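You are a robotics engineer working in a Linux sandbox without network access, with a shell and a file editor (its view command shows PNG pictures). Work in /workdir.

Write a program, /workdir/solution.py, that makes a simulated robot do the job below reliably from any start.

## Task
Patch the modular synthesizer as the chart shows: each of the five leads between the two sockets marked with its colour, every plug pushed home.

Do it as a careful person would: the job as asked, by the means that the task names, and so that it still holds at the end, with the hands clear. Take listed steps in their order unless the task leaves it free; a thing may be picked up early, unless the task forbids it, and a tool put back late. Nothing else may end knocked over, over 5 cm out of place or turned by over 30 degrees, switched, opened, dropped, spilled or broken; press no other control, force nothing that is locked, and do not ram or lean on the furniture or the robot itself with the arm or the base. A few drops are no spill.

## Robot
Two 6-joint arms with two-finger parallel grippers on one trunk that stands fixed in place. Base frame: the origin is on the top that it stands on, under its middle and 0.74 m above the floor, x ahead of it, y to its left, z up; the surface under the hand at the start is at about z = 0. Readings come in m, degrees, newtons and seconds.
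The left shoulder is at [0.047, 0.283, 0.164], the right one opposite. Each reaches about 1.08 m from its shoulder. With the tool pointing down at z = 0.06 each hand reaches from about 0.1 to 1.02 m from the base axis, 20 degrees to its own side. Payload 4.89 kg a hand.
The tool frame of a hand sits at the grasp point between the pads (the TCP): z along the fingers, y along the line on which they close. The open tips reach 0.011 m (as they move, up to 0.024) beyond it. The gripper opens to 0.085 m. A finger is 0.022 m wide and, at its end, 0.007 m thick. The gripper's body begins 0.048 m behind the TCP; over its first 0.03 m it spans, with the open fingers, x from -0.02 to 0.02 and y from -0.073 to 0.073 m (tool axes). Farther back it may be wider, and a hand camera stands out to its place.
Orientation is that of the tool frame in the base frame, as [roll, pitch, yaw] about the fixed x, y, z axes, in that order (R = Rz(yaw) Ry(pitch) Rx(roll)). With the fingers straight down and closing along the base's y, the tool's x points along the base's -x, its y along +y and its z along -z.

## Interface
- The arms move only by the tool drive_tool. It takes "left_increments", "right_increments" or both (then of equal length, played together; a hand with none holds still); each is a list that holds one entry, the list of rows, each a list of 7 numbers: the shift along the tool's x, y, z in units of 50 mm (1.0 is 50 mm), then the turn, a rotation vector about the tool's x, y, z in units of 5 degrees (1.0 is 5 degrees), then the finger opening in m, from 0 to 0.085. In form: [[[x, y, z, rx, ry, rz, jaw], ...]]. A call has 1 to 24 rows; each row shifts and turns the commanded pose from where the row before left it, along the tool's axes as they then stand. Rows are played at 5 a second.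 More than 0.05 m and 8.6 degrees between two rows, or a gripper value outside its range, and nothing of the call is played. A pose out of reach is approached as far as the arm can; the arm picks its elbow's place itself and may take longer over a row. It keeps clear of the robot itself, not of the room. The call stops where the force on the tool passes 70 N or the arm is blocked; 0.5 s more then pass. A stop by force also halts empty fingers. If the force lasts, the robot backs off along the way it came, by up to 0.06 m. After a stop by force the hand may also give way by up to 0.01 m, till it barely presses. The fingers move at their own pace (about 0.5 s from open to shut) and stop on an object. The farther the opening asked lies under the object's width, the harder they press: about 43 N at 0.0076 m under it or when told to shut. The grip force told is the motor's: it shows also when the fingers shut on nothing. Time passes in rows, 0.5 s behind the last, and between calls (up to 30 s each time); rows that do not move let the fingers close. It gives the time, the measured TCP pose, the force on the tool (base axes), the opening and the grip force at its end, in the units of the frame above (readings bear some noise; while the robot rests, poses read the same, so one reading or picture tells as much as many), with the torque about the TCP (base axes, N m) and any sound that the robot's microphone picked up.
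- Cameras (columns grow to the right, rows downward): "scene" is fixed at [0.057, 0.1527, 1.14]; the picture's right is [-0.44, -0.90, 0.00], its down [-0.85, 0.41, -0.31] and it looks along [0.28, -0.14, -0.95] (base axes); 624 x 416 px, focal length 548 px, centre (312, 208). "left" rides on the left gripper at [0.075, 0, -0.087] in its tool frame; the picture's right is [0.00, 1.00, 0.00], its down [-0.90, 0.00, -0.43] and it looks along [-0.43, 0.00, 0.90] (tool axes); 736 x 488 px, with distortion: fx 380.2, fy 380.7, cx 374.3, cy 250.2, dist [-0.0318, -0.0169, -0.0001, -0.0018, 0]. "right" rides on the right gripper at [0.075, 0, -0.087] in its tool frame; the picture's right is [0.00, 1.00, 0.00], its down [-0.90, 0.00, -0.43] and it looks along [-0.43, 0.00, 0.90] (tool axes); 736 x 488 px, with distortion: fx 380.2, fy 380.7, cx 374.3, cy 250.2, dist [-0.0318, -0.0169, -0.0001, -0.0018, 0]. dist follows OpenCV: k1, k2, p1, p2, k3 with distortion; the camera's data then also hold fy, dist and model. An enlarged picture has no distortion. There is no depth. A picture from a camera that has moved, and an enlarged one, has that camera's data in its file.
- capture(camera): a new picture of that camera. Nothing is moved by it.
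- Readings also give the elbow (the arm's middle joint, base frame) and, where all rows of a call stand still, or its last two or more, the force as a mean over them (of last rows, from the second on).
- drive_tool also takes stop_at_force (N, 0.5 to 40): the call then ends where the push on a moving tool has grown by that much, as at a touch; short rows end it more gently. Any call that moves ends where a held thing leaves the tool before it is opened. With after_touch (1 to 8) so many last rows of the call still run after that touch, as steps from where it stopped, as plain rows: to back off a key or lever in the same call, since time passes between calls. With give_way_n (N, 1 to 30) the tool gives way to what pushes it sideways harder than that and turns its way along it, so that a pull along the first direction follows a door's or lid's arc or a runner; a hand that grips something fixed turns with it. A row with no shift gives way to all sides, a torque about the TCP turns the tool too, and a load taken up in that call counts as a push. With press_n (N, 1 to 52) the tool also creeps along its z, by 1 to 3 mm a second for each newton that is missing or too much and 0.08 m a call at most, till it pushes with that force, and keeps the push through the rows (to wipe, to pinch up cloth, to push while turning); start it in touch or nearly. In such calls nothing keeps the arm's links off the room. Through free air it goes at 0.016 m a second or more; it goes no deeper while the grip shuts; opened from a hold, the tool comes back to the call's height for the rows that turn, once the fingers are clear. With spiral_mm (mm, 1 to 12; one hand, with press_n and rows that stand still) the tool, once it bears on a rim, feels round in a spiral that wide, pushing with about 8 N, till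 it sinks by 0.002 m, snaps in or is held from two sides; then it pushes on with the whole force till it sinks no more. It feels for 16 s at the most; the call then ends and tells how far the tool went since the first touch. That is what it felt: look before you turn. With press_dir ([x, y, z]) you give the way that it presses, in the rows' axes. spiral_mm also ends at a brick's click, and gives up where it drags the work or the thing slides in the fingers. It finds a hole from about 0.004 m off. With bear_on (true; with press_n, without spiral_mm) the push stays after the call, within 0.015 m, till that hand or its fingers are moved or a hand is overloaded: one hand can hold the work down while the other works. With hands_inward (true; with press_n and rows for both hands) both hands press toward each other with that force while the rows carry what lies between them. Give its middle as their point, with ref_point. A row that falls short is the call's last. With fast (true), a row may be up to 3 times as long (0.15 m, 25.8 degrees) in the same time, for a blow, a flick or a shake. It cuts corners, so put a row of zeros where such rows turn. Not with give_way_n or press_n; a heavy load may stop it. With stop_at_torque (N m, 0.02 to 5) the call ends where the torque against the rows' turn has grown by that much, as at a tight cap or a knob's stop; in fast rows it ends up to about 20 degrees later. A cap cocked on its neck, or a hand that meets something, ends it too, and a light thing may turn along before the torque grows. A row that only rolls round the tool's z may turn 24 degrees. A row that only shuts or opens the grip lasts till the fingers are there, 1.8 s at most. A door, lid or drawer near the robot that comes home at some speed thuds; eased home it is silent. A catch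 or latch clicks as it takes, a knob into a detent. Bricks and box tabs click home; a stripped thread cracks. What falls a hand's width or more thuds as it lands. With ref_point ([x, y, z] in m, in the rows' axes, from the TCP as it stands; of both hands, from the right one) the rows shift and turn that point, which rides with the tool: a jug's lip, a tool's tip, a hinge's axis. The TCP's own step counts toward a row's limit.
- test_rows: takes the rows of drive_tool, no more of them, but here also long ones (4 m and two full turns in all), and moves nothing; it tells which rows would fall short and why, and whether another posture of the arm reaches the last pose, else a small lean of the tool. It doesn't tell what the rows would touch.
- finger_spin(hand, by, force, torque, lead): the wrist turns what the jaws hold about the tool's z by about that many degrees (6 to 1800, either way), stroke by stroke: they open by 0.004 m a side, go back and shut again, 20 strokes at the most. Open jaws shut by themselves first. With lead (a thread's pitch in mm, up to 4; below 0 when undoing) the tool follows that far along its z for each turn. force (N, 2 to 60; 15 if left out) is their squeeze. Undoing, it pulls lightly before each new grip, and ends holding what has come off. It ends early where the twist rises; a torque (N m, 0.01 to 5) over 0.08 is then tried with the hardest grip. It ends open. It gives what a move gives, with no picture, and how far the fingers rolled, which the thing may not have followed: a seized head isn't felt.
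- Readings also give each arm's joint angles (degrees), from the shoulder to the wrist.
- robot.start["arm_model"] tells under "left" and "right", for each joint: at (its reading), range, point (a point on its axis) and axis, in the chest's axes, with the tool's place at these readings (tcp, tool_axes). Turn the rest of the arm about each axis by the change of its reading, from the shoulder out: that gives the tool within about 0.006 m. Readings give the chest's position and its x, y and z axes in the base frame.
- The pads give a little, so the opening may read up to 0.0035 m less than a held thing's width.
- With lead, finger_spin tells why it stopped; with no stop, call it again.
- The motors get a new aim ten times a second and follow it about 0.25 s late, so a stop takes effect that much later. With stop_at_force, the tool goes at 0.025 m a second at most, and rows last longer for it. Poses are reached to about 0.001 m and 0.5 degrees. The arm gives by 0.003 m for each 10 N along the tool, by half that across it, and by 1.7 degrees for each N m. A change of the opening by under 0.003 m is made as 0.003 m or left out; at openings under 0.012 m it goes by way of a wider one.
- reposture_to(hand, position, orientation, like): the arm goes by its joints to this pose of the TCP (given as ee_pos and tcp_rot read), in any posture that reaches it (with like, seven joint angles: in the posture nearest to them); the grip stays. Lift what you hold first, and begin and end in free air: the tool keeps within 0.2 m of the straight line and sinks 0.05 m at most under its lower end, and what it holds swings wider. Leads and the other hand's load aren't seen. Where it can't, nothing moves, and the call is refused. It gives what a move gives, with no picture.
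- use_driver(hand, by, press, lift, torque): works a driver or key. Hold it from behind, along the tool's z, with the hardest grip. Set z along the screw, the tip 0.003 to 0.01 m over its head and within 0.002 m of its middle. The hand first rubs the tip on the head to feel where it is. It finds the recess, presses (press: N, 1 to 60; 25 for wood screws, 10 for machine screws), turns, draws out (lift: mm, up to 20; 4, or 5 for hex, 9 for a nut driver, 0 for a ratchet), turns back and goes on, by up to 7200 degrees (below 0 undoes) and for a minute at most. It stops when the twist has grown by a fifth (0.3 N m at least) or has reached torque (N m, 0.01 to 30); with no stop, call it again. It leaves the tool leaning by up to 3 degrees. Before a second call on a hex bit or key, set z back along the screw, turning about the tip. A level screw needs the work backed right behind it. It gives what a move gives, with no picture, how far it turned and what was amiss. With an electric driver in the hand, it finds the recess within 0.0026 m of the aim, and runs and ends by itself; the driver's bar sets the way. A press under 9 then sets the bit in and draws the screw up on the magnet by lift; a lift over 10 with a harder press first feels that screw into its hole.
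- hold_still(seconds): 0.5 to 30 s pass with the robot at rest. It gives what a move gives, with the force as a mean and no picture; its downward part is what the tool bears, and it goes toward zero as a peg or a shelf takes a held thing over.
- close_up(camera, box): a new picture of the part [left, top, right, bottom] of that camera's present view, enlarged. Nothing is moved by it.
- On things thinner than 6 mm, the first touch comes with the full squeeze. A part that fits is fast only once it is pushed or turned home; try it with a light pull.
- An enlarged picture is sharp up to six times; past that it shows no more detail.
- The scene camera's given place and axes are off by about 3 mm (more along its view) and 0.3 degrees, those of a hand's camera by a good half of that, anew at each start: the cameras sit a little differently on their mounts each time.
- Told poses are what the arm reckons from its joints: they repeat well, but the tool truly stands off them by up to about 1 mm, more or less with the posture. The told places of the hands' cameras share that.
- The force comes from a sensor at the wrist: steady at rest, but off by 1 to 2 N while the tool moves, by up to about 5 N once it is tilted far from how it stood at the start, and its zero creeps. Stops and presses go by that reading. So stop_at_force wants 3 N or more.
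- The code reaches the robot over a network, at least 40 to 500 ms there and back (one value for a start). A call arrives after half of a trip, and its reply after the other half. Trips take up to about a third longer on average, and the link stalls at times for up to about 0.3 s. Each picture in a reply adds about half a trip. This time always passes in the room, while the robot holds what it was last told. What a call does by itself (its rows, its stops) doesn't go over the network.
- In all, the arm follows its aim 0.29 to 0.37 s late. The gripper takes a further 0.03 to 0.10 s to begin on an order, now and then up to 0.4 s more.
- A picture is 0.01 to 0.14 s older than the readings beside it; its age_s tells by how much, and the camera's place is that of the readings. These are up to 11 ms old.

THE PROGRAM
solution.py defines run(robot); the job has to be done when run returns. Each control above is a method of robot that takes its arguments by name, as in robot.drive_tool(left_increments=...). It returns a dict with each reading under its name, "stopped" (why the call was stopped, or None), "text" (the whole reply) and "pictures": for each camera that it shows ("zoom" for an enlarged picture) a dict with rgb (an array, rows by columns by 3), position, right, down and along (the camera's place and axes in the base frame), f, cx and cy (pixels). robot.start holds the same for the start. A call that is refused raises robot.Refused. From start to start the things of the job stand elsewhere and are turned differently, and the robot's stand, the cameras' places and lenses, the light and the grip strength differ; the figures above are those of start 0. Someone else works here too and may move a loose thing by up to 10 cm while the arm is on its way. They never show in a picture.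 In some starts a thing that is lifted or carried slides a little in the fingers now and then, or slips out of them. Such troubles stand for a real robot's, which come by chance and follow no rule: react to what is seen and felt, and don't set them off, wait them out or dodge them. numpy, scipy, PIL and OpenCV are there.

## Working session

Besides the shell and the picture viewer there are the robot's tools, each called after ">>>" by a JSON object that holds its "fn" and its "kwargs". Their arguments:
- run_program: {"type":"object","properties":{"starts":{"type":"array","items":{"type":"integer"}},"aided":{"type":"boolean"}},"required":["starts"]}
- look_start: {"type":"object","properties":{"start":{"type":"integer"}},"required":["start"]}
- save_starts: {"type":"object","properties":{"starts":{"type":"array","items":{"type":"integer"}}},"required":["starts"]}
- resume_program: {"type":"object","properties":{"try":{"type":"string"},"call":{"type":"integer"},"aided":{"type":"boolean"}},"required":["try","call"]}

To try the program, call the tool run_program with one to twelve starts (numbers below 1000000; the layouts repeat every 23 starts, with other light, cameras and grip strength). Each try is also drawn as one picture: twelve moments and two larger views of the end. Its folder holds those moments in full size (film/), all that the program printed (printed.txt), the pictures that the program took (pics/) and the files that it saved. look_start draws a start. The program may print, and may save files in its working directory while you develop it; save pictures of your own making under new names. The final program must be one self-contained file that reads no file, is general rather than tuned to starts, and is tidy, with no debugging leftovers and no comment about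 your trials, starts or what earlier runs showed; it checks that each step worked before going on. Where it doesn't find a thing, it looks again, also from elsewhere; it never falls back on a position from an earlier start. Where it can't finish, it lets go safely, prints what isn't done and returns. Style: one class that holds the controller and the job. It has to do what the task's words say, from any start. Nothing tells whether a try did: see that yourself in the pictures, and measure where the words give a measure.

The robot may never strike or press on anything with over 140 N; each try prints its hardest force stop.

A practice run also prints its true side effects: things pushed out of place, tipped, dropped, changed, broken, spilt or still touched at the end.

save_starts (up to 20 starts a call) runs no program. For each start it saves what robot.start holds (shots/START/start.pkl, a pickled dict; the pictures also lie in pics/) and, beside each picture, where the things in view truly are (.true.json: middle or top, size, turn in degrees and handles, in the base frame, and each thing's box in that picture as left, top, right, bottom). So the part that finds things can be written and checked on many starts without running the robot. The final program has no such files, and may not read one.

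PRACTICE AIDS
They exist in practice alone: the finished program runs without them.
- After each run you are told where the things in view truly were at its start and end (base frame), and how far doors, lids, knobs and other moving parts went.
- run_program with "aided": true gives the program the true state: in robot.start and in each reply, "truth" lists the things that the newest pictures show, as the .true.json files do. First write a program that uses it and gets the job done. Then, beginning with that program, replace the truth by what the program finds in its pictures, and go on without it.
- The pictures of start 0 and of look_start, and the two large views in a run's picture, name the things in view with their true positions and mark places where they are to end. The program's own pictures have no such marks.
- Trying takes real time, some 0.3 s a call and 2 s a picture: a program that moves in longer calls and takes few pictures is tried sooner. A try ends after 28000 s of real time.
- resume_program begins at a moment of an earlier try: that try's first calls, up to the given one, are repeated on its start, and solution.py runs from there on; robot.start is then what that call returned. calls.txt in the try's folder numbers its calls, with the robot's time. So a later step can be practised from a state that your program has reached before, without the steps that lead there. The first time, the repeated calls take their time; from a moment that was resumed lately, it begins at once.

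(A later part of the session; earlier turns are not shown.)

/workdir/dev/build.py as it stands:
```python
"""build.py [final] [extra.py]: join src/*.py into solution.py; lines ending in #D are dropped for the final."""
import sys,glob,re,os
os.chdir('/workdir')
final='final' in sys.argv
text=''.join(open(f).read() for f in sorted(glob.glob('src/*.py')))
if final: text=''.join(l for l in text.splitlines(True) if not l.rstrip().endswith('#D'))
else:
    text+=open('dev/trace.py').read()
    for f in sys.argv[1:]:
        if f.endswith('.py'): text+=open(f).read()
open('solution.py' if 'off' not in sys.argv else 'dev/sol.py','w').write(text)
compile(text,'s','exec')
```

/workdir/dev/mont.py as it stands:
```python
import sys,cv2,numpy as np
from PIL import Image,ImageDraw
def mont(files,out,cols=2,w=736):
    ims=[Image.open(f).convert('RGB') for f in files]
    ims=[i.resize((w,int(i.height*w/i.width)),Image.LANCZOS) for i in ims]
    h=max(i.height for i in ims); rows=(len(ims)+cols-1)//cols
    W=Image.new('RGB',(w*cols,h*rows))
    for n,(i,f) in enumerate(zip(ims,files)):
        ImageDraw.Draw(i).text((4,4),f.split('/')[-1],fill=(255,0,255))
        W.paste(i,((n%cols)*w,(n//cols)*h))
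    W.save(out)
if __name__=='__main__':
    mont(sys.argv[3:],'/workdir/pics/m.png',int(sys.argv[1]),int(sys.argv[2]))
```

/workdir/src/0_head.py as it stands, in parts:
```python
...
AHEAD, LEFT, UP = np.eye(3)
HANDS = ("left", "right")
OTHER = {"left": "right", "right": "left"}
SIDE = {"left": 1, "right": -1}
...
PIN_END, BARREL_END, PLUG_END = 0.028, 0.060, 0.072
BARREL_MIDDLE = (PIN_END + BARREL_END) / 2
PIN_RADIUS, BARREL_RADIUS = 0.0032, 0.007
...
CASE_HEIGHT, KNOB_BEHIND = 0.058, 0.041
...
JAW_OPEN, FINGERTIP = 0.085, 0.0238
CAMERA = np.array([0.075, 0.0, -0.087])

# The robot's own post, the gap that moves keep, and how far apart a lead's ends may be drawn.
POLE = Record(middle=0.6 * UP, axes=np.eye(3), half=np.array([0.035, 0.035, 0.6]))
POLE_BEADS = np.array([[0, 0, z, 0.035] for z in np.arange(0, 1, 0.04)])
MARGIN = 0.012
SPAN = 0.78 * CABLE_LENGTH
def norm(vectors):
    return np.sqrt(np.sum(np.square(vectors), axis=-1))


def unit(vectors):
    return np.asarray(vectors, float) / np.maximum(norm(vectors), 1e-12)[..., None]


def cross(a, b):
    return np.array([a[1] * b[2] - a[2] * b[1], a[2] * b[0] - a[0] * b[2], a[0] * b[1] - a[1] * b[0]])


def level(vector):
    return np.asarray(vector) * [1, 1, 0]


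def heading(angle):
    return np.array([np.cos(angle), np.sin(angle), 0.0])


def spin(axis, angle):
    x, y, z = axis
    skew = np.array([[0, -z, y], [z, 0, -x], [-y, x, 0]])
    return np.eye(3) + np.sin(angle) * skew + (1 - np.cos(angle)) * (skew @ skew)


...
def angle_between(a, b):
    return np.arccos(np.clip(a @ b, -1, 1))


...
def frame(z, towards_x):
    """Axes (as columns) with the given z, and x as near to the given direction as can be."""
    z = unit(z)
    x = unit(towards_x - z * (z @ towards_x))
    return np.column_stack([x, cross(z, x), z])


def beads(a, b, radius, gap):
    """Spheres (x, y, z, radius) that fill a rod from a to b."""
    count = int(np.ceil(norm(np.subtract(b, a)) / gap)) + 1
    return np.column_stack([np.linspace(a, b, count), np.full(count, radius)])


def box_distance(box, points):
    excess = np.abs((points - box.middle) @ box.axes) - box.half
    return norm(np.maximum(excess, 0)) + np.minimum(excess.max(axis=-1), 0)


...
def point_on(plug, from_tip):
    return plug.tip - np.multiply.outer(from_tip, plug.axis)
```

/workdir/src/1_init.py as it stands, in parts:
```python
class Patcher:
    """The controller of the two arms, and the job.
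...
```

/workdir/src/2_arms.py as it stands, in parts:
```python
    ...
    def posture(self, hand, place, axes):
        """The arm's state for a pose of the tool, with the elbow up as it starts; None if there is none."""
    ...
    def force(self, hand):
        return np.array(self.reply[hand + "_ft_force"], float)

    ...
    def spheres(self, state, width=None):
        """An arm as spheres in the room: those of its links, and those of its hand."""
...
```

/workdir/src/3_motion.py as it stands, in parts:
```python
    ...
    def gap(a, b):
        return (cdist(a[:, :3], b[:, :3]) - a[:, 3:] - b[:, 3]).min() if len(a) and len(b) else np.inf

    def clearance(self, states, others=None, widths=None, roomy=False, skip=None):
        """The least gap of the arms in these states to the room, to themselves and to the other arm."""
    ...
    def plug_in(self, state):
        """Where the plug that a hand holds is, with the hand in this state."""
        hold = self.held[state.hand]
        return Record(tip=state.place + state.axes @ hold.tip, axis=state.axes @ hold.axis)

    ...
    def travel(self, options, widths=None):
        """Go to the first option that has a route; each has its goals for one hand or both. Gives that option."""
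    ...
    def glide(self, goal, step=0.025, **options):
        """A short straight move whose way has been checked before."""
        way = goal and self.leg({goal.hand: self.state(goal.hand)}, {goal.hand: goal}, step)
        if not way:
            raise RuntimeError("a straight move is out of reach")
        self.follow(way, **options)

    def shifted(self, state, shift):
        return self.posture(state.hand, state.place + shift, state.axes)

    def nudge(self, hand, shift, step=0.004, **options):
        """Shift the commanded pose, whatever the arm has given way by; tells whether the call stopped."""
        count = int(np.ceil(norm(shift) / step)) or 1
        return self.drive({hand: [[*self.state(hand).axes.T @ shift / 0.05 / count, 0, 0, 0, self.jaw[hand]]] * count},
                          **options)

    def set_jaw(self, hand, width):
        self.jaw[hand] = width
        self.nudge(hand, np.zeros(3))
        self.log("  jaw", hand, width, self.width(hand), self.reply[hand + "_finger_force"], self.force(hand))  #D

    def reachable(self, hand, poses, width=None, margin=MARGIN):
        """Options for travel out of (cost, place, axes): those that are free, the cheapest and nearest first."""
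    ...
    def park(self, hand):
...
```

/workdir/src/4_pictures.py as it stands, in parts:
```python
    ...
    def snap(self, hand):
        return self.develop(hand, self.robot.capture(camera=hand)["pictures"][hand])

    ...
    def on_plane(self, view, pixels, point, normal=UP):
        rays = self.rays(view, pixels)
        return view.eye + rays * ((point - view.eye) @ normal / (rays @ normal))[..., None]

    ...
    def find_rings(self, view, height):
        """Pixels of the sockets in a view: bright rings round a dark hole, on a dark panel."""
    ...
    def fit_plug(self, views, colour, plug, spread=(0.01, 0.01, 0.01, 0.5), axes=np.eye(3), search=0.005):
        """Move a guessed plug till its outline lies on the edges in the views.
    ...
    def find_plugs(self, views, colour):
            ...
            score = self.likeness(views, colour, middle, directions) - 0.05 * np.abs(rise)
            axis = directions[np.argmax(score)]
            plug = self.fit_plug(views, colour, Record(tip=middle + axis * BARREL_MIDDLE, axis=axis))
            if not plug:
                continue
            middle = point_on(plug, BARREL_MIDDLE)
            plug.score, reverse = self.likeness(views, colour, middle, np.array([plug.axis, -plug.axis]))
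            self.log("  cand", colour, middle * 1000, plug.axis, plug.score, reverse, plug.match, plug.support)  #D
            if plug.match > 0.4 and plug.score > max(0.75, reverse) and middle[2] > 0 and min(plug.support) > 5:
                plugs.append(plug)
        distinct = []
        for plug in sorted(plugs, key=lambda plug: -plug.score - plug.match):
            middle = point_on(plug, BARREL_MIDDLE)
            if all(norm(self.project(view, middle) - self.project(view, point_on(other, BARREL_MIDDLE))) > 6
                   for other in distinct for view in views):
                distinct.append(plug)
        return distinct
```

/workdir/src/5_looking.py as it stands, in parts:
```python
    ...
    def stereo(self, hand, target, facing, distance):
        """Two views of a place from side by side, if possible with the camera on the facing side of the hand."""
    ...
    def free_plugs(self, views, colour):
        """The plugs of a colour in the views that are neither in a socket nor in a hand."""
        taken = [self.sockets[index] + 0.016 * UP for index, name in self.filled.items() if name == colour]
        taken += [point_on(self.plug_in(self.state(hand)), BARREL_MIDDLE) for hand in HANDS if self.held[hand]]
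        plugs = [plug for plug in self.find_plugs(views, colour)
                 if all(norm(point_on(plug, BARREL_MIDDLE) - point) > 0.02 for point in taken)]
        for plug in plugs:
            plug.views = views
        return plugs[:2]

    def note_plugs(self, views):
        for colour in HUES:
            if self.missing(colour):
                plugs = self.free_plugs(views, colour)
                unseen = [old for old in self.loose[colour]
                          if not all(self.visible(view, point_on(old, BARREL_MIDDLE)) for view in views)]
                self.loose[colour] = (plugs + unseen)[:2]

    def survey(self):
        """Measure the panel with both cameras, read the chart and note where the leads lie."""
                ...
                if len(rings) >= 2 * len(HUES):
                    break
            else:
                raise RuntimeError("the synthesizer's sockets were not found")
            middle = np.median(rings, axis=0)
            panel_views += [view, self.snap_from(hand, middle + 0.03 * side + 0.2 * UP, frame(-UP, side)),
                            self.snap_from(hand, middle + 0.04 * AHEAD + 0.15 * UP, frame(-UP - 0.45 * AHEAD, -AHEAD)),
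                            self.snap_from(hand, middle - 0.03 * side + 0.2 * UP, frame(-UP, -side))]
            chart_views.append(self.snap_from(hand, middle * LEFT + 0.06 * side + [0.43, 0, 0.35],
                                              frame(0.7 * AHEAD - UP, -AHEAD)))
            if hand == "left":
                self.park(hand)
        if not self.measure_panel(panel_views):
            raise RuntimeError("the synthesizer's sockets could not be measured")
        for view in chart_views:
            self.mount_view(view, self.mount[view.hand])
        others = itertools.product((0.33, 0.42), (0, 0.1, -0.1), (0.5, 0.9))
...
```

```bash
cd /workdir; cat runs/008_start1/log.txt | cut -c1-220; for s in 5 11; do grep -E "panel|dots|cand|loose|patch" runs/008_start$s/log.txt | cut -c1-250; done; python3 dev/mont.py 4 480 runs/008_start1/v0{04,05,10,11,12,13,14}*.jpg runs/008_start5/v0{05,11,13}*.jpg runs/008_start11/v0{11,13}*.jpg
```

```text
   3.6   at right [ 360.4 -539.   359.7] err [ 0.4  1.  -0.3] 0.316 F [0.2 0.2 0.4] w 0.085 j [-46. -27. 108.  81.  90.  44.]
   7.0   at left [329.6   0.2 330.5] err [-0.4  0.2  0.5] 0.100 F [ 0.5  0.8 -0.7] w 0.085 j [42. -2. 94. 92. 90. 42.]
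   7.0 snap v001_l
  11.1   at left [338.1  13.4 257.9] err [ 0.3   0.35 -0.1 ] 0.224 F [ 1.   0.4 -0.5] w 0.085 j [ 40.  -1. 104. 103.  90. -50.]
  11.1 snap v002_l
  14.9   at left [377.9 -17.  207.2] err [ 0.1  -0.05 -0.8 ] 0.168 F [ 0.1 -1.6  1.2] w 0.085 j [34. 16. 90. 86. 77. 31.]
  14.9 snap v003_l
  18.8   at left [337.8 -47.1 258.8] err [ 0.   -0.15  0.8 ] 0.300 F [ 0.3  0.2 -0.3] w 0.085 j [ 45.   6.  97. 103.  90. 135.]
  18.8 snap v004_l
  22.9   at left [429.9  43.3 349.2] err [-0.1   0.25 -0.8 ] 0.277 F [ 1.1  0.8 -1.5] w 0.085 j [ 41.  -7. 109. 130. 112.  36.]
  22.9 snap v005_l
  26.9   at left [359.3 539.6 358.7] err [-0.7 -0.4 -1.3] 0.374 F [ 0.8 -0.6  0.1] w 0.085 j [-47. -27. 109.  81.  90.  43.]
  31.0   at right [327.8  -1.  328.8] err [-2.2 -1.  -1.2] 0.374 F [-0.1 -0.2  0.5] w 0.085 j [42. -2. 94. 93. 90. 42.]
  31.0 snap v006_r
  35.0   at right [335.5 -48.2 258.1] err [-0.09 -0.71  0.1 ] 0.361 F [0.2 0.7 0.5] w 0.085 j [ 36.  -5. 108. 103.  90. -54.]
  35.0 snap v007_r
  38.8   at right [376.2 -16.8 208.2] err [0.61 0.69 0.2 ] 0.283 F [ 0.  -0.8  0.4] w 0.085 j [31. 13. 94. 86. 78. 29.]
  38.8 snap v008_r
  42.7   at right [334.8  12.4 257.9] err [-0.79 -0.11 -0.1 ] 0.361 F [ 0.2 -0.1 -0.2] w 0.085 j [ 42.   2. 101. 103.  90. 132.]
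  42.7 snap v009_r
  46.8   at right [429.4 -77.9 349.6] err [-0.6  -0.41 -0.4 ] 0.227 F [-1.8  1.   0. ] w 0.085 j [ 37. -11. 113. 131. 110.  32.]
  46.8 snap v010_r
  46.8 panel 13 rms 0.156 [ 1.42 -0.89  0.73  0.85 -0.46  0.55 -0.37  0.03 -0.33  2.21  1.13 -2.38  1.24 -0.61  2.09  0.37 -0.03  0.33 60.78]
  46.8 dots 12
  46.8 patch {'red': [10, 12], 'yellow': [11, 4], 'green': [5, 2], 'blue': [9, 7], 'purple': [1, 3]} wall 0.700 [[ 286.78  336.55  386.29  336.43  386.2   286.61  336.36  386.11  286.48  336.27  385.95  336.14  385.88]
 [-162.58 -162.52 -162.48  -88.94  -88.86  -15.36  -15.29  -15.21   58.28   58.31   58.41  132.04  132.08]
 [  60.78   60.78   60.78   60.78   60.78   60.78   60.78   60.78   60.78   60.78   60.78   60.78   60.78]]
  53.0   at right [ 430.67 -306.03  329.83] err [-0.15  0.64 -0.17] 0.245 F [-0.2  0.4  0.6] w 0.085 j [ -3. -18. 107.  90.  90. -83.]
  53.0 snap v011_r
  55.2   at right [ 300.37 -284.23  329.43] err [-0.46 -0.48 -0.57] 0.245 F [ 0.5 -0.4  0.3] w 0.085 j [  0. -36. 117.  81.  90. -80.]
  55.2 snap v012_r
  55.2   cand blue [ 188.45 -240.71    6.27] [-0.29  0.95 -0.14] 1.400 0.603 1.000 [26, 26]
  55.2   cand blue [ 234.63 -228.63    5.83] [-0.27  0.95 -0.13] 1.400 0.641 1.000 [26, 26]
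  55.2   cand purple [ 363.92 -357.27    5.26] [-0.55  0.84 -0.05] 1.400 0.600 1.000 [26, 26]
  55.2   cand purple [ 404.19 -331.04    5.15] [-0.54  0.84 -0.03] 1.400 0.600 1.000 [26, 26]
  62.5   at right [ 360.97 -540.23  360.03] err [ 0.97 -0.23  0.03] 0.200 F [-0.1  0.3  0.2] w 0.085 j [-46. -27. 108.  81.  90.  44.]
  69.0   at left [300.83 253.93 331.37] err [-0.    0.6   1.37] 0.224 F [ 0.6  0.5 -0.4] w 0.085 j [  7. -32. 115.  82.  90. -73.]
  69.0 snap v013_l
  71.1   at left [430.73 276.63 329.07] err [-0.09  0.38 -0.93] 0.316 F [-0.2  0.  -0.7] w 0.085 j [  2. -16. 106.  90.  90. -78.]
  71.1 snap v014_l
  71.1   cand red [166.88 142.83   6.86] [ 0.55 -0.83  0.1 ] 1.400 0.600 1.000 [26, 26]
  71.1   cand red [203.48 191.92 123.63] [-0.22 -0.49 -0.84] 0.738 0.974 0.261 [5, 6]
  71.1   cand red [125.19 118.87   6.65] [ 0.58 -0.8   0.15] 1.399 0.606 0.926 [25, 24]
  71.1   cand yellow [366.96 310.81   5.41] [-0.43 -0.9   0.01] 1.400 0.600 0.963 [26, 25]
  71.1   cand yellow [407.26 282.39   5.  ] [-0.51 -0.86 -0.08] 1.400 0.600 0.778 [26, 20]
  71.1   cand green [556.29 299.7    6.36] [ 0.4  -0.88  0.26] 1.400 0.628 0.852 [22, 24]
  71.1   cand green [478.   302.52 119.79] [ 0.21 -0.12 -0.97] 0.611 0.416 0.304 [6, 10]
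  71.1   cand green [506.05 275.62   6.32] [ 0.36 -0.91  0.21] 1.400 0.600 0.815 [25, 21]
  78.6   at left [359.23 539.13 358.67] err [-0.77 -0.87 -1.33] 0.436 F [ 0.8 -0.8 -0.3] w 0.085 j [-47. -27. 109.  81.  90.  43.]
  78.6 loose {'red': [array([191., 106.,  11.]), array([151.,  84.,  13.])], 'yellow': [array([348., 271.,   6.]), array([385., 245.,   1.])], 'green': [array([574., 261.,  18.]), array([522., 236.,  15.])], 'blue': [arr
  46.4 panel 13 rms 0.149 [ 0.5  -1.26  0.86  1.41 -0.19  0.65  0.4  -0.11  0.24  1.24 -0.27 -1.12  0.36 -1.28  5.82 -0.4   0.11 -0.24 61.06]
  46.4 dots 9
  52.1 dots 12
  52.1 patch {'red': [10, 12], 'yellow': [11, 4], 'green': [5, 2], 'blue': [9, 7], 'purple': [1, 3]} wall 0.618 [[ 237.46  287.21  336.93  287.1   336.89  237.27  287.05  336.83  237.09  286.95  336.75  286.81  336.64]
  58.3   cand yellow [306.75 278.63  11.84] [ 0.15 -0.82  0.56] 0.233 0.249 0.333 [2, 1]
  58.3   cand green [ 531.32 -146.18  182.68] [-0.71 -0.37  0.6 ] 0.377 0.244 0.217 [4, 0]
  58.3   cand blue [ 122.26 -214.64    6.54] [-0.59  0.79 -0.17] 1.400 0.683 1.000 [26, 26]
  58.3   cand blue [ 161.32 -187.07    6.61] [-0.57  0.79 -0.22] 1.400 0.696 1.000 [26, 26]
  58.3   cand purple [ 338.24 -317.55    6.01] [-0.29  0.96  0.03] 1.400 0.600 1.000 [26, 26]
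  58.3   cand purple [ 384.33 -303.67    5.43] [-0.3   0.95  0.03] 1.400 0.600 1.000 [26, 26]
  74.0   cand red [137.46 267.66   6.06] [-0.58 -0.81 -0.11] 1.400 0.601 1.000 [26, 26]
  74.0   cand red [176.79 240.54   4.92] [-0.57 -0.81 -0.13] 1.400 0.617 1.000 [26, 26]
  74.0   cand yellow [310.02 288.47   5.3 ] [-0.57 -0.81  0.11] 1.400 0.600 1.000 [26, 26]
  74.0   cand yellow [352.43 264.58   4.72] [-0.52 -0.85 -0.01] 1.400 0.600 0.741 [24, 19]
  74.0   cand green [450.52 273.36   5.15] [-0.16 -0.98  0.09] 1.400 0.600 1.000 [26, 26]
  74.0   cand green [497.64 263.8    4.47] [-0.11 -0.99  0.12] 1.400 0.600 1.000 [26, 26]
  81.2 loose {'red': [array([112., 232.,   1.]), array([152., 205.,  -1.])], 'yellow': [array([285., 253.,  10.]), array([329., 227.,   4.])], 'green': [array([443., 230.,   9.]), array([493., 220.,  10.])], 'blue': [array([  96., -180.,   -1.]), arr
  48.6 panel 13 rms 0.161 [ 0.05  1.52 -1.78  1.7  -2.9  -0.71  0.4  -0.04  0.47  0.34 -0.14  2.19  0.44 -2.59 -2.87 -0.4   0.04 -0.47 60.78]
  48.6 dots 12
  48.6 patch {'red': [10, 12], 'yellow': [11, 4], 'green': [5, 2], 'blue': [9, 7], 'purple': [3, 1]} wall 0.697 [[ 287.49  337.46  387.53  337.33  387.41  287.29  337.29  387.34  287.2   337.22  387.25  337.1   387.15]
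  57.2   cand blue [ 313.76 -286.54    6.6 ] [0.27 0.96 0.02] 1.400 0.600 1.000 [26, 26]
  57.2   cand blue [ 304.52 -295.44  108.07] [ 0.29  0.95 -0.09] 0.863 0.365 0.259 [6, 12]
  57.2   cand blue [ 267.65 -273.65    6.66] [0.27 0.96 0.01] 1.400 0.600 1.000 [26, 26]
  57.2   cand blue [547.94 188.61  43.99] [ 0.27  0.9  -0.35] 0.900 0.843 0.652 [15, 14]
  57.2   cand purple [ 434.29 -282.4     7.12] [0.44 0.9  0.06] 1.400 0.600 1.000 [26, 26]
  57.2   cand purple [ 397.86 -283.26  110.11] [ 0.42  0.91 -0.04] 0.759 0.356 0.333 [11, 8]
  57.2   cand purple [ 391.2  -261.05    7.03] [0.45 0.89 0.05] 1.400 0.600 1.000 [26, 26]
  73.5   cand red [245.21 297.45   6.31] [ 0.08 -0.99  0.12] 1.400 0.600 1.000 [26, 26]
  73.5   cand red [292.19 320.96 111.44] [-0.13 -0.7  -0.7 ] 0.984 0.782 0.174 [5, 3]
  73.5   cand red [293.09 299.4    6.4 ] [ 0.06 -0.99  0.12] 1.400 0.600 1.000 [26, 26]
  73.5   cand yellow [330.66 358.15   6.3 ] [ 0.11 -0.99  0.03] 1.400 0.600 0.963 [25, 25]
  73.5   cand yellow [355.78 368.04 110.61] [ 0.11 -0.56 -0.82] 0.991 0.759 0.261 [7, 5]
  73.5   cand yellow [378.34 363.49   6.37] [ 0.11 -0.99  0.02] 1.400 0.600 0.963 [25, 26]
  73.5   cand green [453.23 379.92   4.79] [-0.49 -0.86 -0.15] 1.400 0.600 0.963 [25, 26]
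  73.5   cand green [494.29 354.84   4.94] [-0.49 -0.87 -0.1 ] 1.400 0.600 1.000 [26, 26]
  73.5   cand blue [552.58 184.66  38.88] [-0.52 -0.28  0.81] 0.766 0.738 0.333 [17, 8]
  73.5   cand blue [ 268.08 -277.89    8.36] [-0.02  0.9   0.43] 0.162 0.151 0.250 [2, 1]
  73.5   cand purple [ 390.75 -264.04    7.91] [0.14 0.84 0.52] 0.300 0.300 0.900 [0, 8]
  81.3 loose {'red': [array([249., 254.,  11.]), array([296., 256.,  11.])], 'yellow': [array([336., 314.,   8.]), array([383., 320.,   7.])], 'green': [array([473., 317.,   1.]), array([432., 342.,  -2.])], 'blue': [array([ 326., -244.,    7.]), arr
```

View /workdir/pics/m.png

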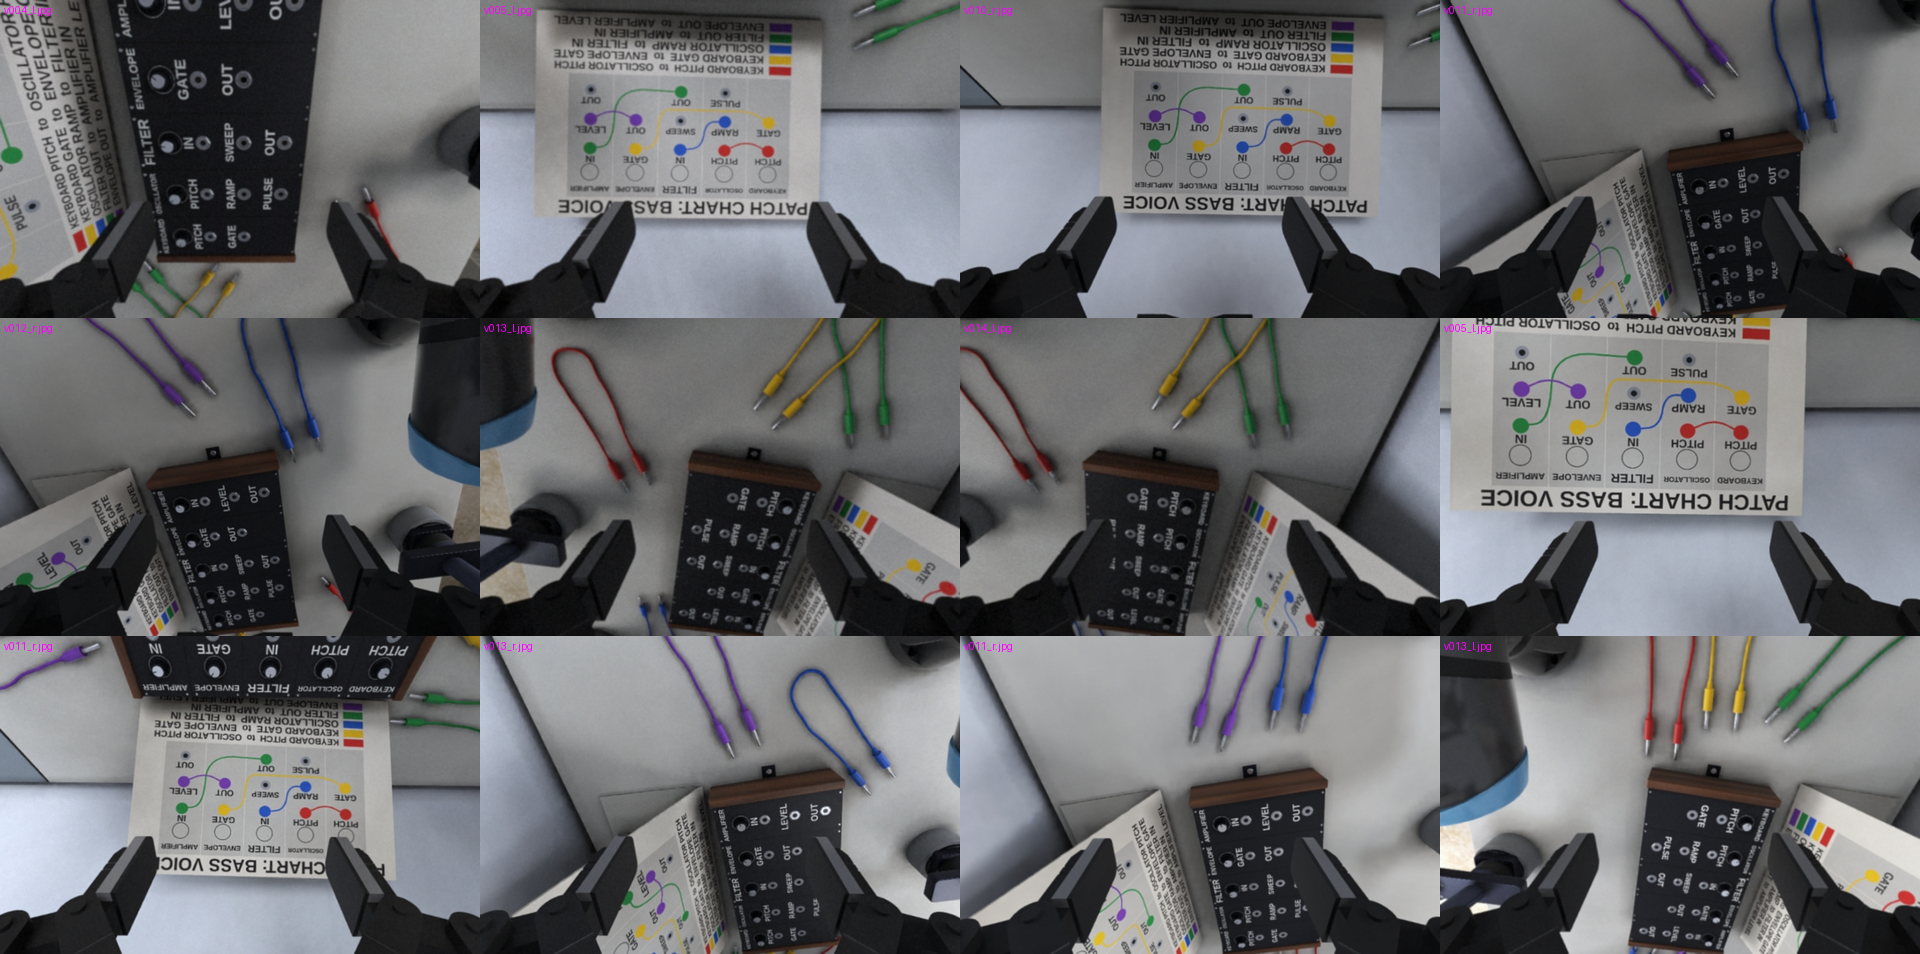

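```bash
cd /workdir/src
cat > 6_hands.py <<'E'
    # ------------------------------------------------------------------ picking a plug up

    def pin_grips(self, plug):
        """Ways to pinch a plug's pin from above, as (cost, place, axes)."""
        sideways = unit(cross(plug.axis, UP) + 1e-6 * LEFT)
        grips = []
        for lean, roll, depth in itertools.product(np.radians([0, 12, -12, 24, -24, 36, -36]),
                                                   np.radians([0, 12, -12, 25, -25]), (0.0053, 0.004, 0.0028)):
            down = spin(plug.axis, roll) @ cross(plug.axis, sideways)
            axes = frame(down * np.cos(lean) - plug.axis * np.sin(lean), plug.axis)
            deep = depth - 0.022 * max(np.sin(lean), 0)
            back = PIN_END - 0.0045 - (deep + BARREL_RADIUS) * max(-np.tan(lean), 0)
            corner = point_on(plug, back) + deep * down
            cost = abs(lean) + 1.5 * abs(roll) + 150 * (0.0053 - depth) + 0.3 * angle_between(axes[:, 2], -UP)
            grips.append((cost, corner + axes @ [0.011, 0, -FINGERTIP], axes))
        return sorted(grips, key=lambda grip: grip[0])

    def grip_options(self, hand, plug, grips, others=None):
        """Those of the grips that this hand can make, each with the state above it from which it goes down."""
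        neighbours = [beads(other.tip, point_on(other, PLUG_END), BARREL_RADIUS, 0.008)
                      for plugs in self.loose.values() for other in plugs
                      if norm(other.tip - plug.tip) > 0.005]
        neighbours = np.vstack([np.zeros((0, 4))] + neighbours)
        for cost, place, axes in grips:
            state = self.posture(hand, place, axes)
            if not state or self.clearance({hand: state}, others, {hand: 0.006}) < 0.0008:
                continue
            for width, approach in itertools.product((0.03, 0.02), (UP, -axes[:, 2])):
                way = [self.shifted(state, rise * approach) for rise in (0, 0.025, 0.05, 0.075, 0.1)]
                if (all(way) and abs(way[-1].joints[5] - state.joints[5]) < 1
                        and self.gap(self.spheres(state, width)[1], neighbours) > 0.002
                        and all(self.clearance({hand: step}, others, {hand: width}) > 0.0008 for step in way)):
                    yield Record(goals={hand: way[-1]}, grip=state, width=width, approach=approach, cost=cost)
                    break

    def rest(self, plug):
        """Lay a measured plug flat on the table or the panel, if that is where it lies."""
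        middle = point_on(plug, BARREL_MIDDLE)
        on_case = box_distance(self.case, level(middle) + 0.03 * UP) < 0
        height = BARREL_RADIUS + CASE_HEIGHT * on_case
        slack = 0.008 * norm(plug.views[-1].eye - middle)
        if middle[2] < height + slack and abs(plug.axis[2]) < 100 * slack:
            plug.axis = unit(level(plug.axis))
            plug.tip = level(middle) + height * UP + plug.axis * BARREL_MIDDLE
        return plug

    def pick(self, hand, colour, plug):
        """Pinch a plug by its pin and lift it."""
        self.log("PICK", hand, colour, plug.tip * 1000, plug.axis)  #D
        option = self.travel(self.grip_options(hand, plug, self.pin_grips(plug)))
        self.log("grip", option.cost, option.width, option.approach, option.grip.axes[:, 2])  #D
        self.jaw[hand] = option.width
        self.glide(self.shifted(option.grip, 0.05 * option.approach))
        view = self.snap(hand)
        still = self.fit_plug([view], colour, plug, (0.005, 0.005, 0.001, 0.1))
        self.log("still", still and (still.match, still.support, (still.tip - plug.tip) * 1000))  #D
        if not still or still.match < 0.5 or norm(point_on(still, BARREL_MIDDLE) - point_on(plug, BARREL_MIDDLE)) > 0.003:
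            self.glide(option.goals[hand])
            raise RuntimeError(f"the {colour} plug is no longer where it was seen")
        self.glide(self.shifted(option.grip, 0.008 * option.approach))
        touched = self.nudge(hand, option.grip.place - self.state(hand).place, stop_at_force=4)
        if touched:
            self.nudge(hand, 0.001 * option.approach)
        state = self.state(hand)
        self.log("  down", (state.place - option.grip.place) * 1000, touched)  #D
        self.set_jaw(hand, 0.0)
        if not 0.003 < self.width(hand) < 0.0085:
            self.set_jaw(hand, option.width)
            self.glide(option.goals[hand])
            raise RuntimeError(f"the fingers did not close on the {colour} pin")
        flat = np.array([1, 0, 1])
        self.held[hand] = Record(colour=colour, by_pin=True, tip=(plug.tip - state.place) @ state.axes * flat,
                                 axis=unit(plug.axis @ state.axes * flat))
        self.loose[colour] = [other for other in self.loose[colour] if norm(other.tip - plug.tip) > 0.005]
        self.glide(option.goals[hand])

    # ------------------------------------------------------------------ handing it over

    def aim(self, hand, hold, tip, axis, sideways):
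        """The state in which a hand that holds a plug in this way has its tip here, pointing along the axis."""
        axes = frame(axis, sideways) @ frame(hold.axis, LEFT).T
        return self.posture(hand, tip - axes @ hold.tip, axes)

    def taking(self, taker, plug, sideways):
        """The taker's states for a handover: two to look from, one in line with the plug, and the grip."""
        grip = self.aim(taker, BARREL_HOLD, plug.tip, plug.axis, sideways)
        if not grip:
            return None
        shifts = [(0.005, 0.035, -0.09), (0.005, -0.035, -0.09), (0, 0, -0.06)]
        states = [self.shifted(grip, grip.axes @ shift) for shift in shifts] + [grip]
        return states if all(states) and np.ptp([state.joints[5] for state in states]) < 1 else None

    def meetings(self, giver, anchor=None):
        """Options for where to hand the held plug over, the best first; the anchor is where its cable is fast."""
        taker, hold, now = OTHER[giver], self.held[giver], self.state(giver)
        plug = self.plug_in(now)
        places = []
        for x, y, z, bearing in itertools.product(np.arange(0.2, 0.51, 0.05), np.arange(-0.45, 0.46, 0.05), (0.16, 0.23),
                                                  np.radians(np.arange(0, 360, 15))):
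            tip, outward = np.array([x, y, z]), heading(bearing)
            cost = 0.4 * angle_between(outward, SIDE[giver] * LEFT) + 2 * z
            if anchor is None:
                cost += 3 * norm(level(tip - plug.tip)) + 0.6 * angle_between(outward, unit(level(plug.axis)))
            else:
                span = norm(tip - 0.062 * outward + 0.037 * UP - anchor)
                if span > SPAN - 0.02:
                    continue
                cost += 5 * abs(span - 0.23) + 0.8 * angle_between(outward, unit(level(tip - anchor))) + abs(x - 0.33)
            places.append((cost, tip, outward))
        options = []
        for cost, tip, outward in sorted(places, key=lambda place: place[0])[:1500]:
            for extra, pitch in ((0, 0.55), (0.25, 0.85)):
                axis, sideways = outward * np.cos(pitch) - UP * np.sin(pitch), cross(outward, UP)
                state = self.aim(giver, hold, tip, axis, sideways)
                if state:
                    options.append((cost + extra + 0.25 * abs(state.joints[5] - now.joints[5]), state, sideways))
        for cost, state, sideways in sorted(options, key=lambda option: option[0]):
            steps = self.taking(taker, self.plug_in(state), sideways)
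            away = self.shifted(state, -0.08 * state.axes[:, 2])
            if (steps and away and self.clearance({giver: state}, {taker: steps[0]}, {taker: 0.04}, True) >= MARGIN
                    and self.clearance({giver: away}, {taker: steps[-1]}, {giver: 0.03, taker: 0.04}) >= 0.006
                    and all(self.clearance({taker: step}, {giver: state}, {taker: 0.04}, step is not steps[-1])
                            >= (0.006 if step is steps[-1] else MARGIN) for step in steps[::-1])):
                yield Record(goals={giver: state}, cost=cost)

    def anchor(self, colour):
        fast = [self.sockets[index] + (PLUG_END - PIN_END) * UP for index in self.patch[colour] if index in self.filled]
        return fast[0] if fast else None

    def hand_over(self, giver, in_place):
        """Pass the plug that one hand holds by the pin to the other, which takes it by the barrel."""
        taker, colour = OTHER[giver], self.held[giver].colour
        if not in_place:
            option = self.travel(option for option in self.meetings(giver, self.anchor(colour))
                                 if self.clearance(option.goals, roomy=True) >= MARGIN)
            self.log("meeting", option.cost)  #D
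        state = self.state(giver)
        plug = self.plug_in(state)
        self.log("HANDOVER", giver, plug.tip * 1000, plug.axis)  #D
        steps = self.taking(taker, plug, state.axes[:, 1])
        if not steps:
            raise RuntimeError("the plug is out of the other hand's reach")
        self.travel(iter([Record(goals={taker: steps[0]})]), {taker: 0.04})
        views = [self.snap(taker)]
        self.glide(steps[1])
        views.append(self.snap(taker))
        seen = self.fit_plug(views, colour, plug, (0.006, 0.002, 0.006, 0.3), state.axes)
        self.log("seen", seen and (seen.match, seen.support, (seen.tip - plug.tip) @ state.axes * 1000, (seen.axis - plug.axis) @ state.axes))  #D
        if not seen or seen.match < 0.5:
            raise RuntimeError(f"the {colour} plug was not seen in the {giver} hand")
        steps = self.taking(taker, seen, state.axes[:, 1])
        if not steps or self.clearance({taker: steps[3]}, None, {taker: 0.04}) < 0.002:
            raise RuntimeError(f"the {colour} plug lies awkwardly in the {giver} hand")
        self.glide(steps[2])
        self.glide(steps[3], step=0.015)
        if norm(self.state(taker).place - steps[3].place) > 0.001:
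            self.glide(steps[3])
        grip = self.state(taker)
        self.set_jaw(taker, 0.0)
        if not 0.0105 < self.width(taker) < 0.0165:
            self.set_jaw(taker, 0.04)
            self.glide(steps[2])
            raise RuntimeError(f"the fingers did not close on the {colour} barrel")
        flat = np.array([1, 0, 1])
        self.set_jaw(giver, 0.03)
        self.held[giver] = None
        self.held[taker] = Record(colour=colour, by_pin=False, tip=(seen.tip - grip.place) @ grip.axes * flat,
                                  axis=unit(seen.axis @ grip.axes * flat))
        self.glide(self.shifted(state, -0.08 * state.axes[:, 2]))
        self.check_hold(taker, self.snap(taker))

    def check_hold(self, hand, view):
        """See where the plug sits in the fingers now."""
        state, hold = self.state(hand), self.held[hand]
        seen = self.fit_plug([view], hold.colour, self.plug_in(state), (0.003, 0.0005, 0.004, 0.1), state.axes)
        self.log("hold", seen and (seen.match, seen.support, ((seen.tip - state.place) @ state.axes - hold.tip) * 1000, seen.axis @ state.axes - hold.axis))  #D

    # ------------------------------------------------------------------ plugging it in

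    def upright(self, hand, index, height, trail):
        """The state with the held plug's tip this far over a socket and its cable leaving towards the trail."""
        return self.aim(hand, self.held[hand], self.sockets[index] + height * UP, -UP, cross(UP, trail))

    def approaches(self, hand, index):
        """Options for standing over a socket with the held plug, the best first."""
        now, options = self.state(hand), []
        for bearing in np.radians(np.arange(0, 360, 15)):
            trail = heading(bearing)
            states = [self.upright(hand, index, height, trail) for height in (HOVER, 0.03, 0, -PIN_END)]
            if all(states) and np.ptp([state.joints[5] for state in states]) < 1:
                cost = angle_between(trail, AHEAD) + 0.3 * abs(states[0].joints[5] - now.joints[5])
                options.append((cost, trail, states))
        for cost, trail, states in sorted(options, key=lambda option: option[0]):
            yield Record(goals={hand: states[0]}, trail=trail, way=states, cost=cost)

    def insert(self, hand, index):
        other, colour = OTHER[hand], self.held[hand].colour
        self.log("INSERT", hand, colour, index, self.sockets[index] * 1000)  #D

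        def options():
            top = self.sockets[index] + (PLUG_END - PIN_END) * UP
            meetings = list(itertools.islice(self.meetings(other, top), 12)) if self.held[other] else [Record(goals={})]
            for option, meeting in itertools.product(self.approaches(hand, index), meetings):
                if all(self.clearance({hand: state}, meeting.goals, {hand: 0.028}) >= 0.004 for state in option.way):
                    yield Record(goals=option.goals | meeting.goals, trail=option.trail)

        trail = self.travel(options()).trail
        self.log("trail", trail)  #D
        self.glide(self.upright(hand, index, 0.02, trail))
        view = self.snap(hand)
        self.check_hold(hand, view)
        rings = self.on_plane(view, self.find_rings(view, self.sockets[index][2]), self.sockets[index])
        self.log("rings", ((rings - self.sockets[index]) * 1000)[norm(rings - self.sockets[index]) < 0.01])  #D
        self.glide(self.upright(hand, index, 0.003, trail), step=0.01)
        self.push_home(hand, index)
        self.set_jaw(hand, 0.028)
        self.held[hand] = None
        self.filled[index] = colour
        self.glide(self.shifted(self.state(hand), 0.05 * UP), step=0.015)
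        view = self.snap(hand)
        seen = self.fit_plug([view], colour, Record(tip=self.sockets[index] - PIN_END * UP, axis=-UP), (0.0007, 0.0007, 0.005, 0.02))
        self.log("standing", seen and (seen.match, seen.support, (seen.tip - self.sockets[index]) * 1000))  #D
        self.glide(self.shifted(self.state(hand), 0.07 * UP))

    def push_home(self, hand, index):
        rest, snapped = self.force(hand), False

        def depth():
            return (self.sockets[index] - self.plug_in(self.state(hand)).tip)[2]

        if self.nudge(hand, -0.009 * UP, stop_at_force=5):
            self.log("rim", depth() * 1000, self.force(hand) - rest)  #D
            raise RuntimeError("the pin met the rim")
        for _ in range(20):
            load = self.force(hand) - rest
            self.log("  depth", depth() * 1000, load, snapped)  #D
            if load[2] > (20 if snapped else 38) or depth() > PIN_END + 0.006:
                break
            ease = level(load) * 0.00015 * (norm(level(load)) > 1.5)
            self.nudge(hand, ease - 0.003 * UP, step=0.002)
            snapped |= "snap" in self.reply["text"]
        self.nudge(hand, (self.force(hand) - rest) * [0.00015, 0.00015, 0.00028])
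        if not snapped:
            raise RuntimeError("the plug did not snap home")

E
cat > 7_job.py <<'E'
    # ------------------------------------------------------------------ the job

    def choose_pick(self, colour, hands):
        """The best (hand, plug) among the loose plugs of a colour, or None."""
        choices = []
        for hand, plug in itertools.product(hands, self.loose[colour]):
            other = OTHER[hand]
            others = None if self.held[other] else {other: self.parked(other)}
            option = next(self.grip_options(hand, plug, self.pin_grips(plug), others), None)
            if option:
                choices.append((option.cost + 0.5 * angle_between(plug.axis, SIDE[hand] * LEFT), hand, plug))
        self.log("choices", [(round(c, 2), h, (p.tip * 1000).round()) for c, h, p in choices])  #D
        return min(choices, key=lambda choice: choice[0])[1:] if choices else None

    def parked(self, hand):
        side = SIDE[hand] * LEFT
        return self.posture(hand, 0.36 * AHEAD + 0.54 * side + 0.36 * UP, frame(-UP, -side))

    def fetch(self, colour, hands):
        hand, plug = self.choose_pick(colour, hands) or (hands[0], self.loose[colour][0])
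        if not self.held[OTHER[hand]]:
            self.park(OTHER[hand])
        views = self.stereo(hand, point_on(plug, BARREL_MIDDLE), plug.axis, 0.19)
        self.note_plugs(views)
        self.loose[colour] = [plug for plug in self.loose[colour] if plug.views is views]
        choice = self.choose_pick(colour, [hand])
        if not choice:
            raise RuntimeError(f"no {colour} plug can be gripped")
        self.pick(hand, colour, choice[1])
        return hand

    def make_room(self, hand, spot):
        """Carry the held plug aside, so that the other hand can reach the lead's other plug at this spot."""
        state = self.state(hand)
        plug, poses = self.plug_in(state), []
        back = -unit(level(plug.axis))
        for swing, distance, rise in itertools.product(np.radians([0, 25, -25, 50, -50]), (0.15, 0.11), (0.16, 0.2)):
            tip = level(spot) + spin(UP, swing) @ back * distance + rise * UP
            poses.append((abs(swing) + 10 * abs(distance - 0.15) + 3 * rise, state.place + tip - plug.tip, state.axes))
        self.travel(self.reachable(hand, poses))

    def patch_lead(self, colour):
        giver = self.fetch(colour, HANDS)
        taker = OTHER[giver]
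        self.hand_over(giver, False)
        self.make_room(taker, self.loose[colour][0].tip)
        self.fetch(colour, [giver])
        first, second = sorted(self.patch[colour], key=lambda index: -SIDE[taker] * self.sockets[index][1])
        self.insert(taker, first)
        self.hand_over(giver, True)
        self.park(giver)
        self.insert(taker, second)

    def run(self):
        self.survey()
        for colour in ("red", "blue", "yellow", "green", "purple"):
            self.patch_lead(colour)
        for hand in HANDS:
            self.park(hand)

E
python3 - <<'E'
def sub(f,a,b,n=1):
    s=open(f).read(); assert s.count(a)>=1,(f,a); open(f,'w').write(s.replace(a,b))
sub('0_head.py','''CAMERA = np.array([0.075, 0.0, -0.087])
''','''CAMERA = np.array([0.075, 0.0, -0.087])

# How a plug is held for plugging in: by the barrel, leaning so that the cable passes the palm.
BARREL_HOLD = Record(tip=np.array([0.0139, 0.0, 0.0641]), axis=np.array([np.sin(0.26), 0.0, np.cos(0.26)]))
HOVER = 0.10
''')
sub('4_pictures.py','plug.score > max(0.75, reverse) and','plug.score > max(0.9, reverse + 0.15) and')
sub('5_looking.py','''            plug.views = views
        return plugs[:2]''','''            plug.views = views
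        return [self.rest(plug) for plug in plugs[:2]]''')
sub('5_looking.py','[0.43, 0, 0.35]','[0.4, 0, 0.35]')
E
cat > ../dev/e6.py <<'E'
def run(robot):
    import traceback
    p=Patcher(robot); t=_time.time()
    try: p.run()
    except Exception as e: print(repr(e)[:200]); p.log(traceback.format_exc())
    print(p.filled, round(_time.time()-t))
E
cd ..; python3 dev/build.py dev/e6.py
```

```text
(no output)
```

>>> {"fn": "run_program", "kwargs": {"starts": [0,11]}}

```text
start 0: the program ran to its end; ended at 126 s after 64 calls; force stops 0; side effects: patch red a is still touched; picture: runs/009_start0/film.png
truly, at the start (base frame, m): red patch lead middle [0.225, 0.267, 0.003]; red patch plug middle [0.186, 0.143, 0.007], turned 26.0 degrees; red patch plug middle [0.233, 0.137, 0.007], turned 161.0 degrees; yellow patch lead middle [0.315, 0.361, 0.003]; yellow patch plug middle [0.268, 0.241, 0.007], turned 8.0 degrees; yellow patch plug middle [0.314, 0.232, 0.007], turned 162.0 degrees; blue patch lead middle [0.194, -0.329, 0.003]; blue patch plug middle [0.123, -0.22, 0.007], turned 12.0 degrees; blue patch plug middle [0.168, -0.201, 0.007], turned -140.0 degrees; green patch lead middle [0.563, 0.398, 0.003]; green patch plug middle [0.487, 0.293, 0.007], turned 104.0 degrees; green patch plug middle [0.531, 0.273, 0.007], turned 121.0 degrees; purple patch lead middle [0.431, -0.383, 0.003]; purple patch plug middle [0.401, -0.257, 0.007], turned -20.0 degrees; purple patch plug middle [0.449, -0.254, 0.007], turned -14.0 degrees; patch chart middle [0.625, -0.022, 0.133], turned -90.0 degrees
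truly, at the end (base frame, m): red patch lead middle [0.289, 0.341, 0.092]; red patch plug middle [0.274, 0.278, 0.183], turned -110.0 degrees; red patch plug middle [0.249, 0.195, 0.008], turned -21.0 degrees; yellow patch lead middle [0.315, 0.362, 0.003]; yellow patch plug middle [0.27, 0.242, 0.007], turned -7.0 degrees; yellow patch plug middle [0.314, 0.232, 0.007], turned 162.0 degrees; blue patch lead middle [0.194, -0.329, 0.003]; blue patch plug middle [0.123, -0.22, 0.007], turned 12.0 degrees; blue patch plug middle [0.168, -0.201, 0.007], turned -140.0 degrees; green patch lead middle [0.563, 0.398, 0.003]; green patch plug middle [0.487, 0.293, 0.007], turned 104.0 degrees; green patch plug middle [0.531, 0.273, 0.007], turned 121.0 degrees; purple patch lead middle [0.431, -0.383, 0.003]; purple patch plug middle [0.401, -0.257, 0.007], turned -20.0 degrees; purple patch plug middle [0.449, -0.254, 0.007], turned -14.0 degrees
RuntimeError('no red plug can be gripped')
{} 110

start 11: the program ran to its end; ended at 123 s after 63 calls; force stops 0; side effects: patch red b is still touched; picture: runs/009_start11/film.png
truly, at the start (base frame, m): red patch lead middle [0.264, 0.417, 0.003]; red patch plug middle [0.246, 0.288, 0.007], turned 36.0 degrees; yellow patch lead middle [0.342, 0.478, 0.003]; yellow patch plug middle [0.332, 0.349, 0.007], turned 26.0 degrees; yellow patch plug middle [0.379, 0.354, 0.007], turned 179.0 degrees; blue patch lead middle [0.259, -0.393, 0.003]; blue patch plug middle [0.27, -0.263, 0.007], turned -26.0 degrees; blue patch plug middle [0.316, -0.276, 0.007], turned -178.0 degrees; green patch lead middle [0.534, 0.468, 0.003]; green patch plug middle [0.447, 0.371, 0.007], turned 97.0 degrees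; green patch plug middle [0.488, 0.346, 0.007], turned 115.0 degrees; purple patch lead middle [0.36, -0.377, 0.003]; purple patch plug middle [0.395, -0.252, 0.007], turned -51.0 degrees; purple patch plug middle [0.438, -0.273, 0.007], turned -44.0 degrees; patch chart middle [0.622, 0.041, 0.133], turned -90.0 degrees
truly, at the end (base frame, m): red patch lead middle [0.29, 0.502, 0.097]; red patch plug middle [0.244, 0.363, 0.008], turned 172.0 degrees; red patch plug middle [0.31, 0.418, 0.18], turned -88.0 degrees; yellow patch lead middle [0.342, 0.478, 0.003]; yellow patch plug middle [0.332, 0.349, 0.007], turned 26.0 degrees; yellow patch plug middle [0.379, 0.354, 0.007], turned 179.0 degrees; blue patch lead middle [0.259, -0.393, 0.003]; blue patch plug middle [0.27, -0.263, 0.007], turned -26.0 degrees; blue patch plug middle [0.316, -0.276, 0.007], turned -178.0 degrees; green patch lead middle [0.534, 0.468, 0.003]; green patch plug middle [0.447, 0.371, 0.007], turned 97.0 degrees; green patch plug middle [0.488, 0.346, 0.007], turned 115.0 degrees; purple patch lead middle [0.36, -0.377, 0.003]; purple patch plug middle [0.395, -0.252, 0.007], turned -51.0 degrees; purple patch plug middle [0.438, -0.273, 0.007], turned -44.0 degrees
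RuntimeError('no red plug can be gripped')
{} 103
```

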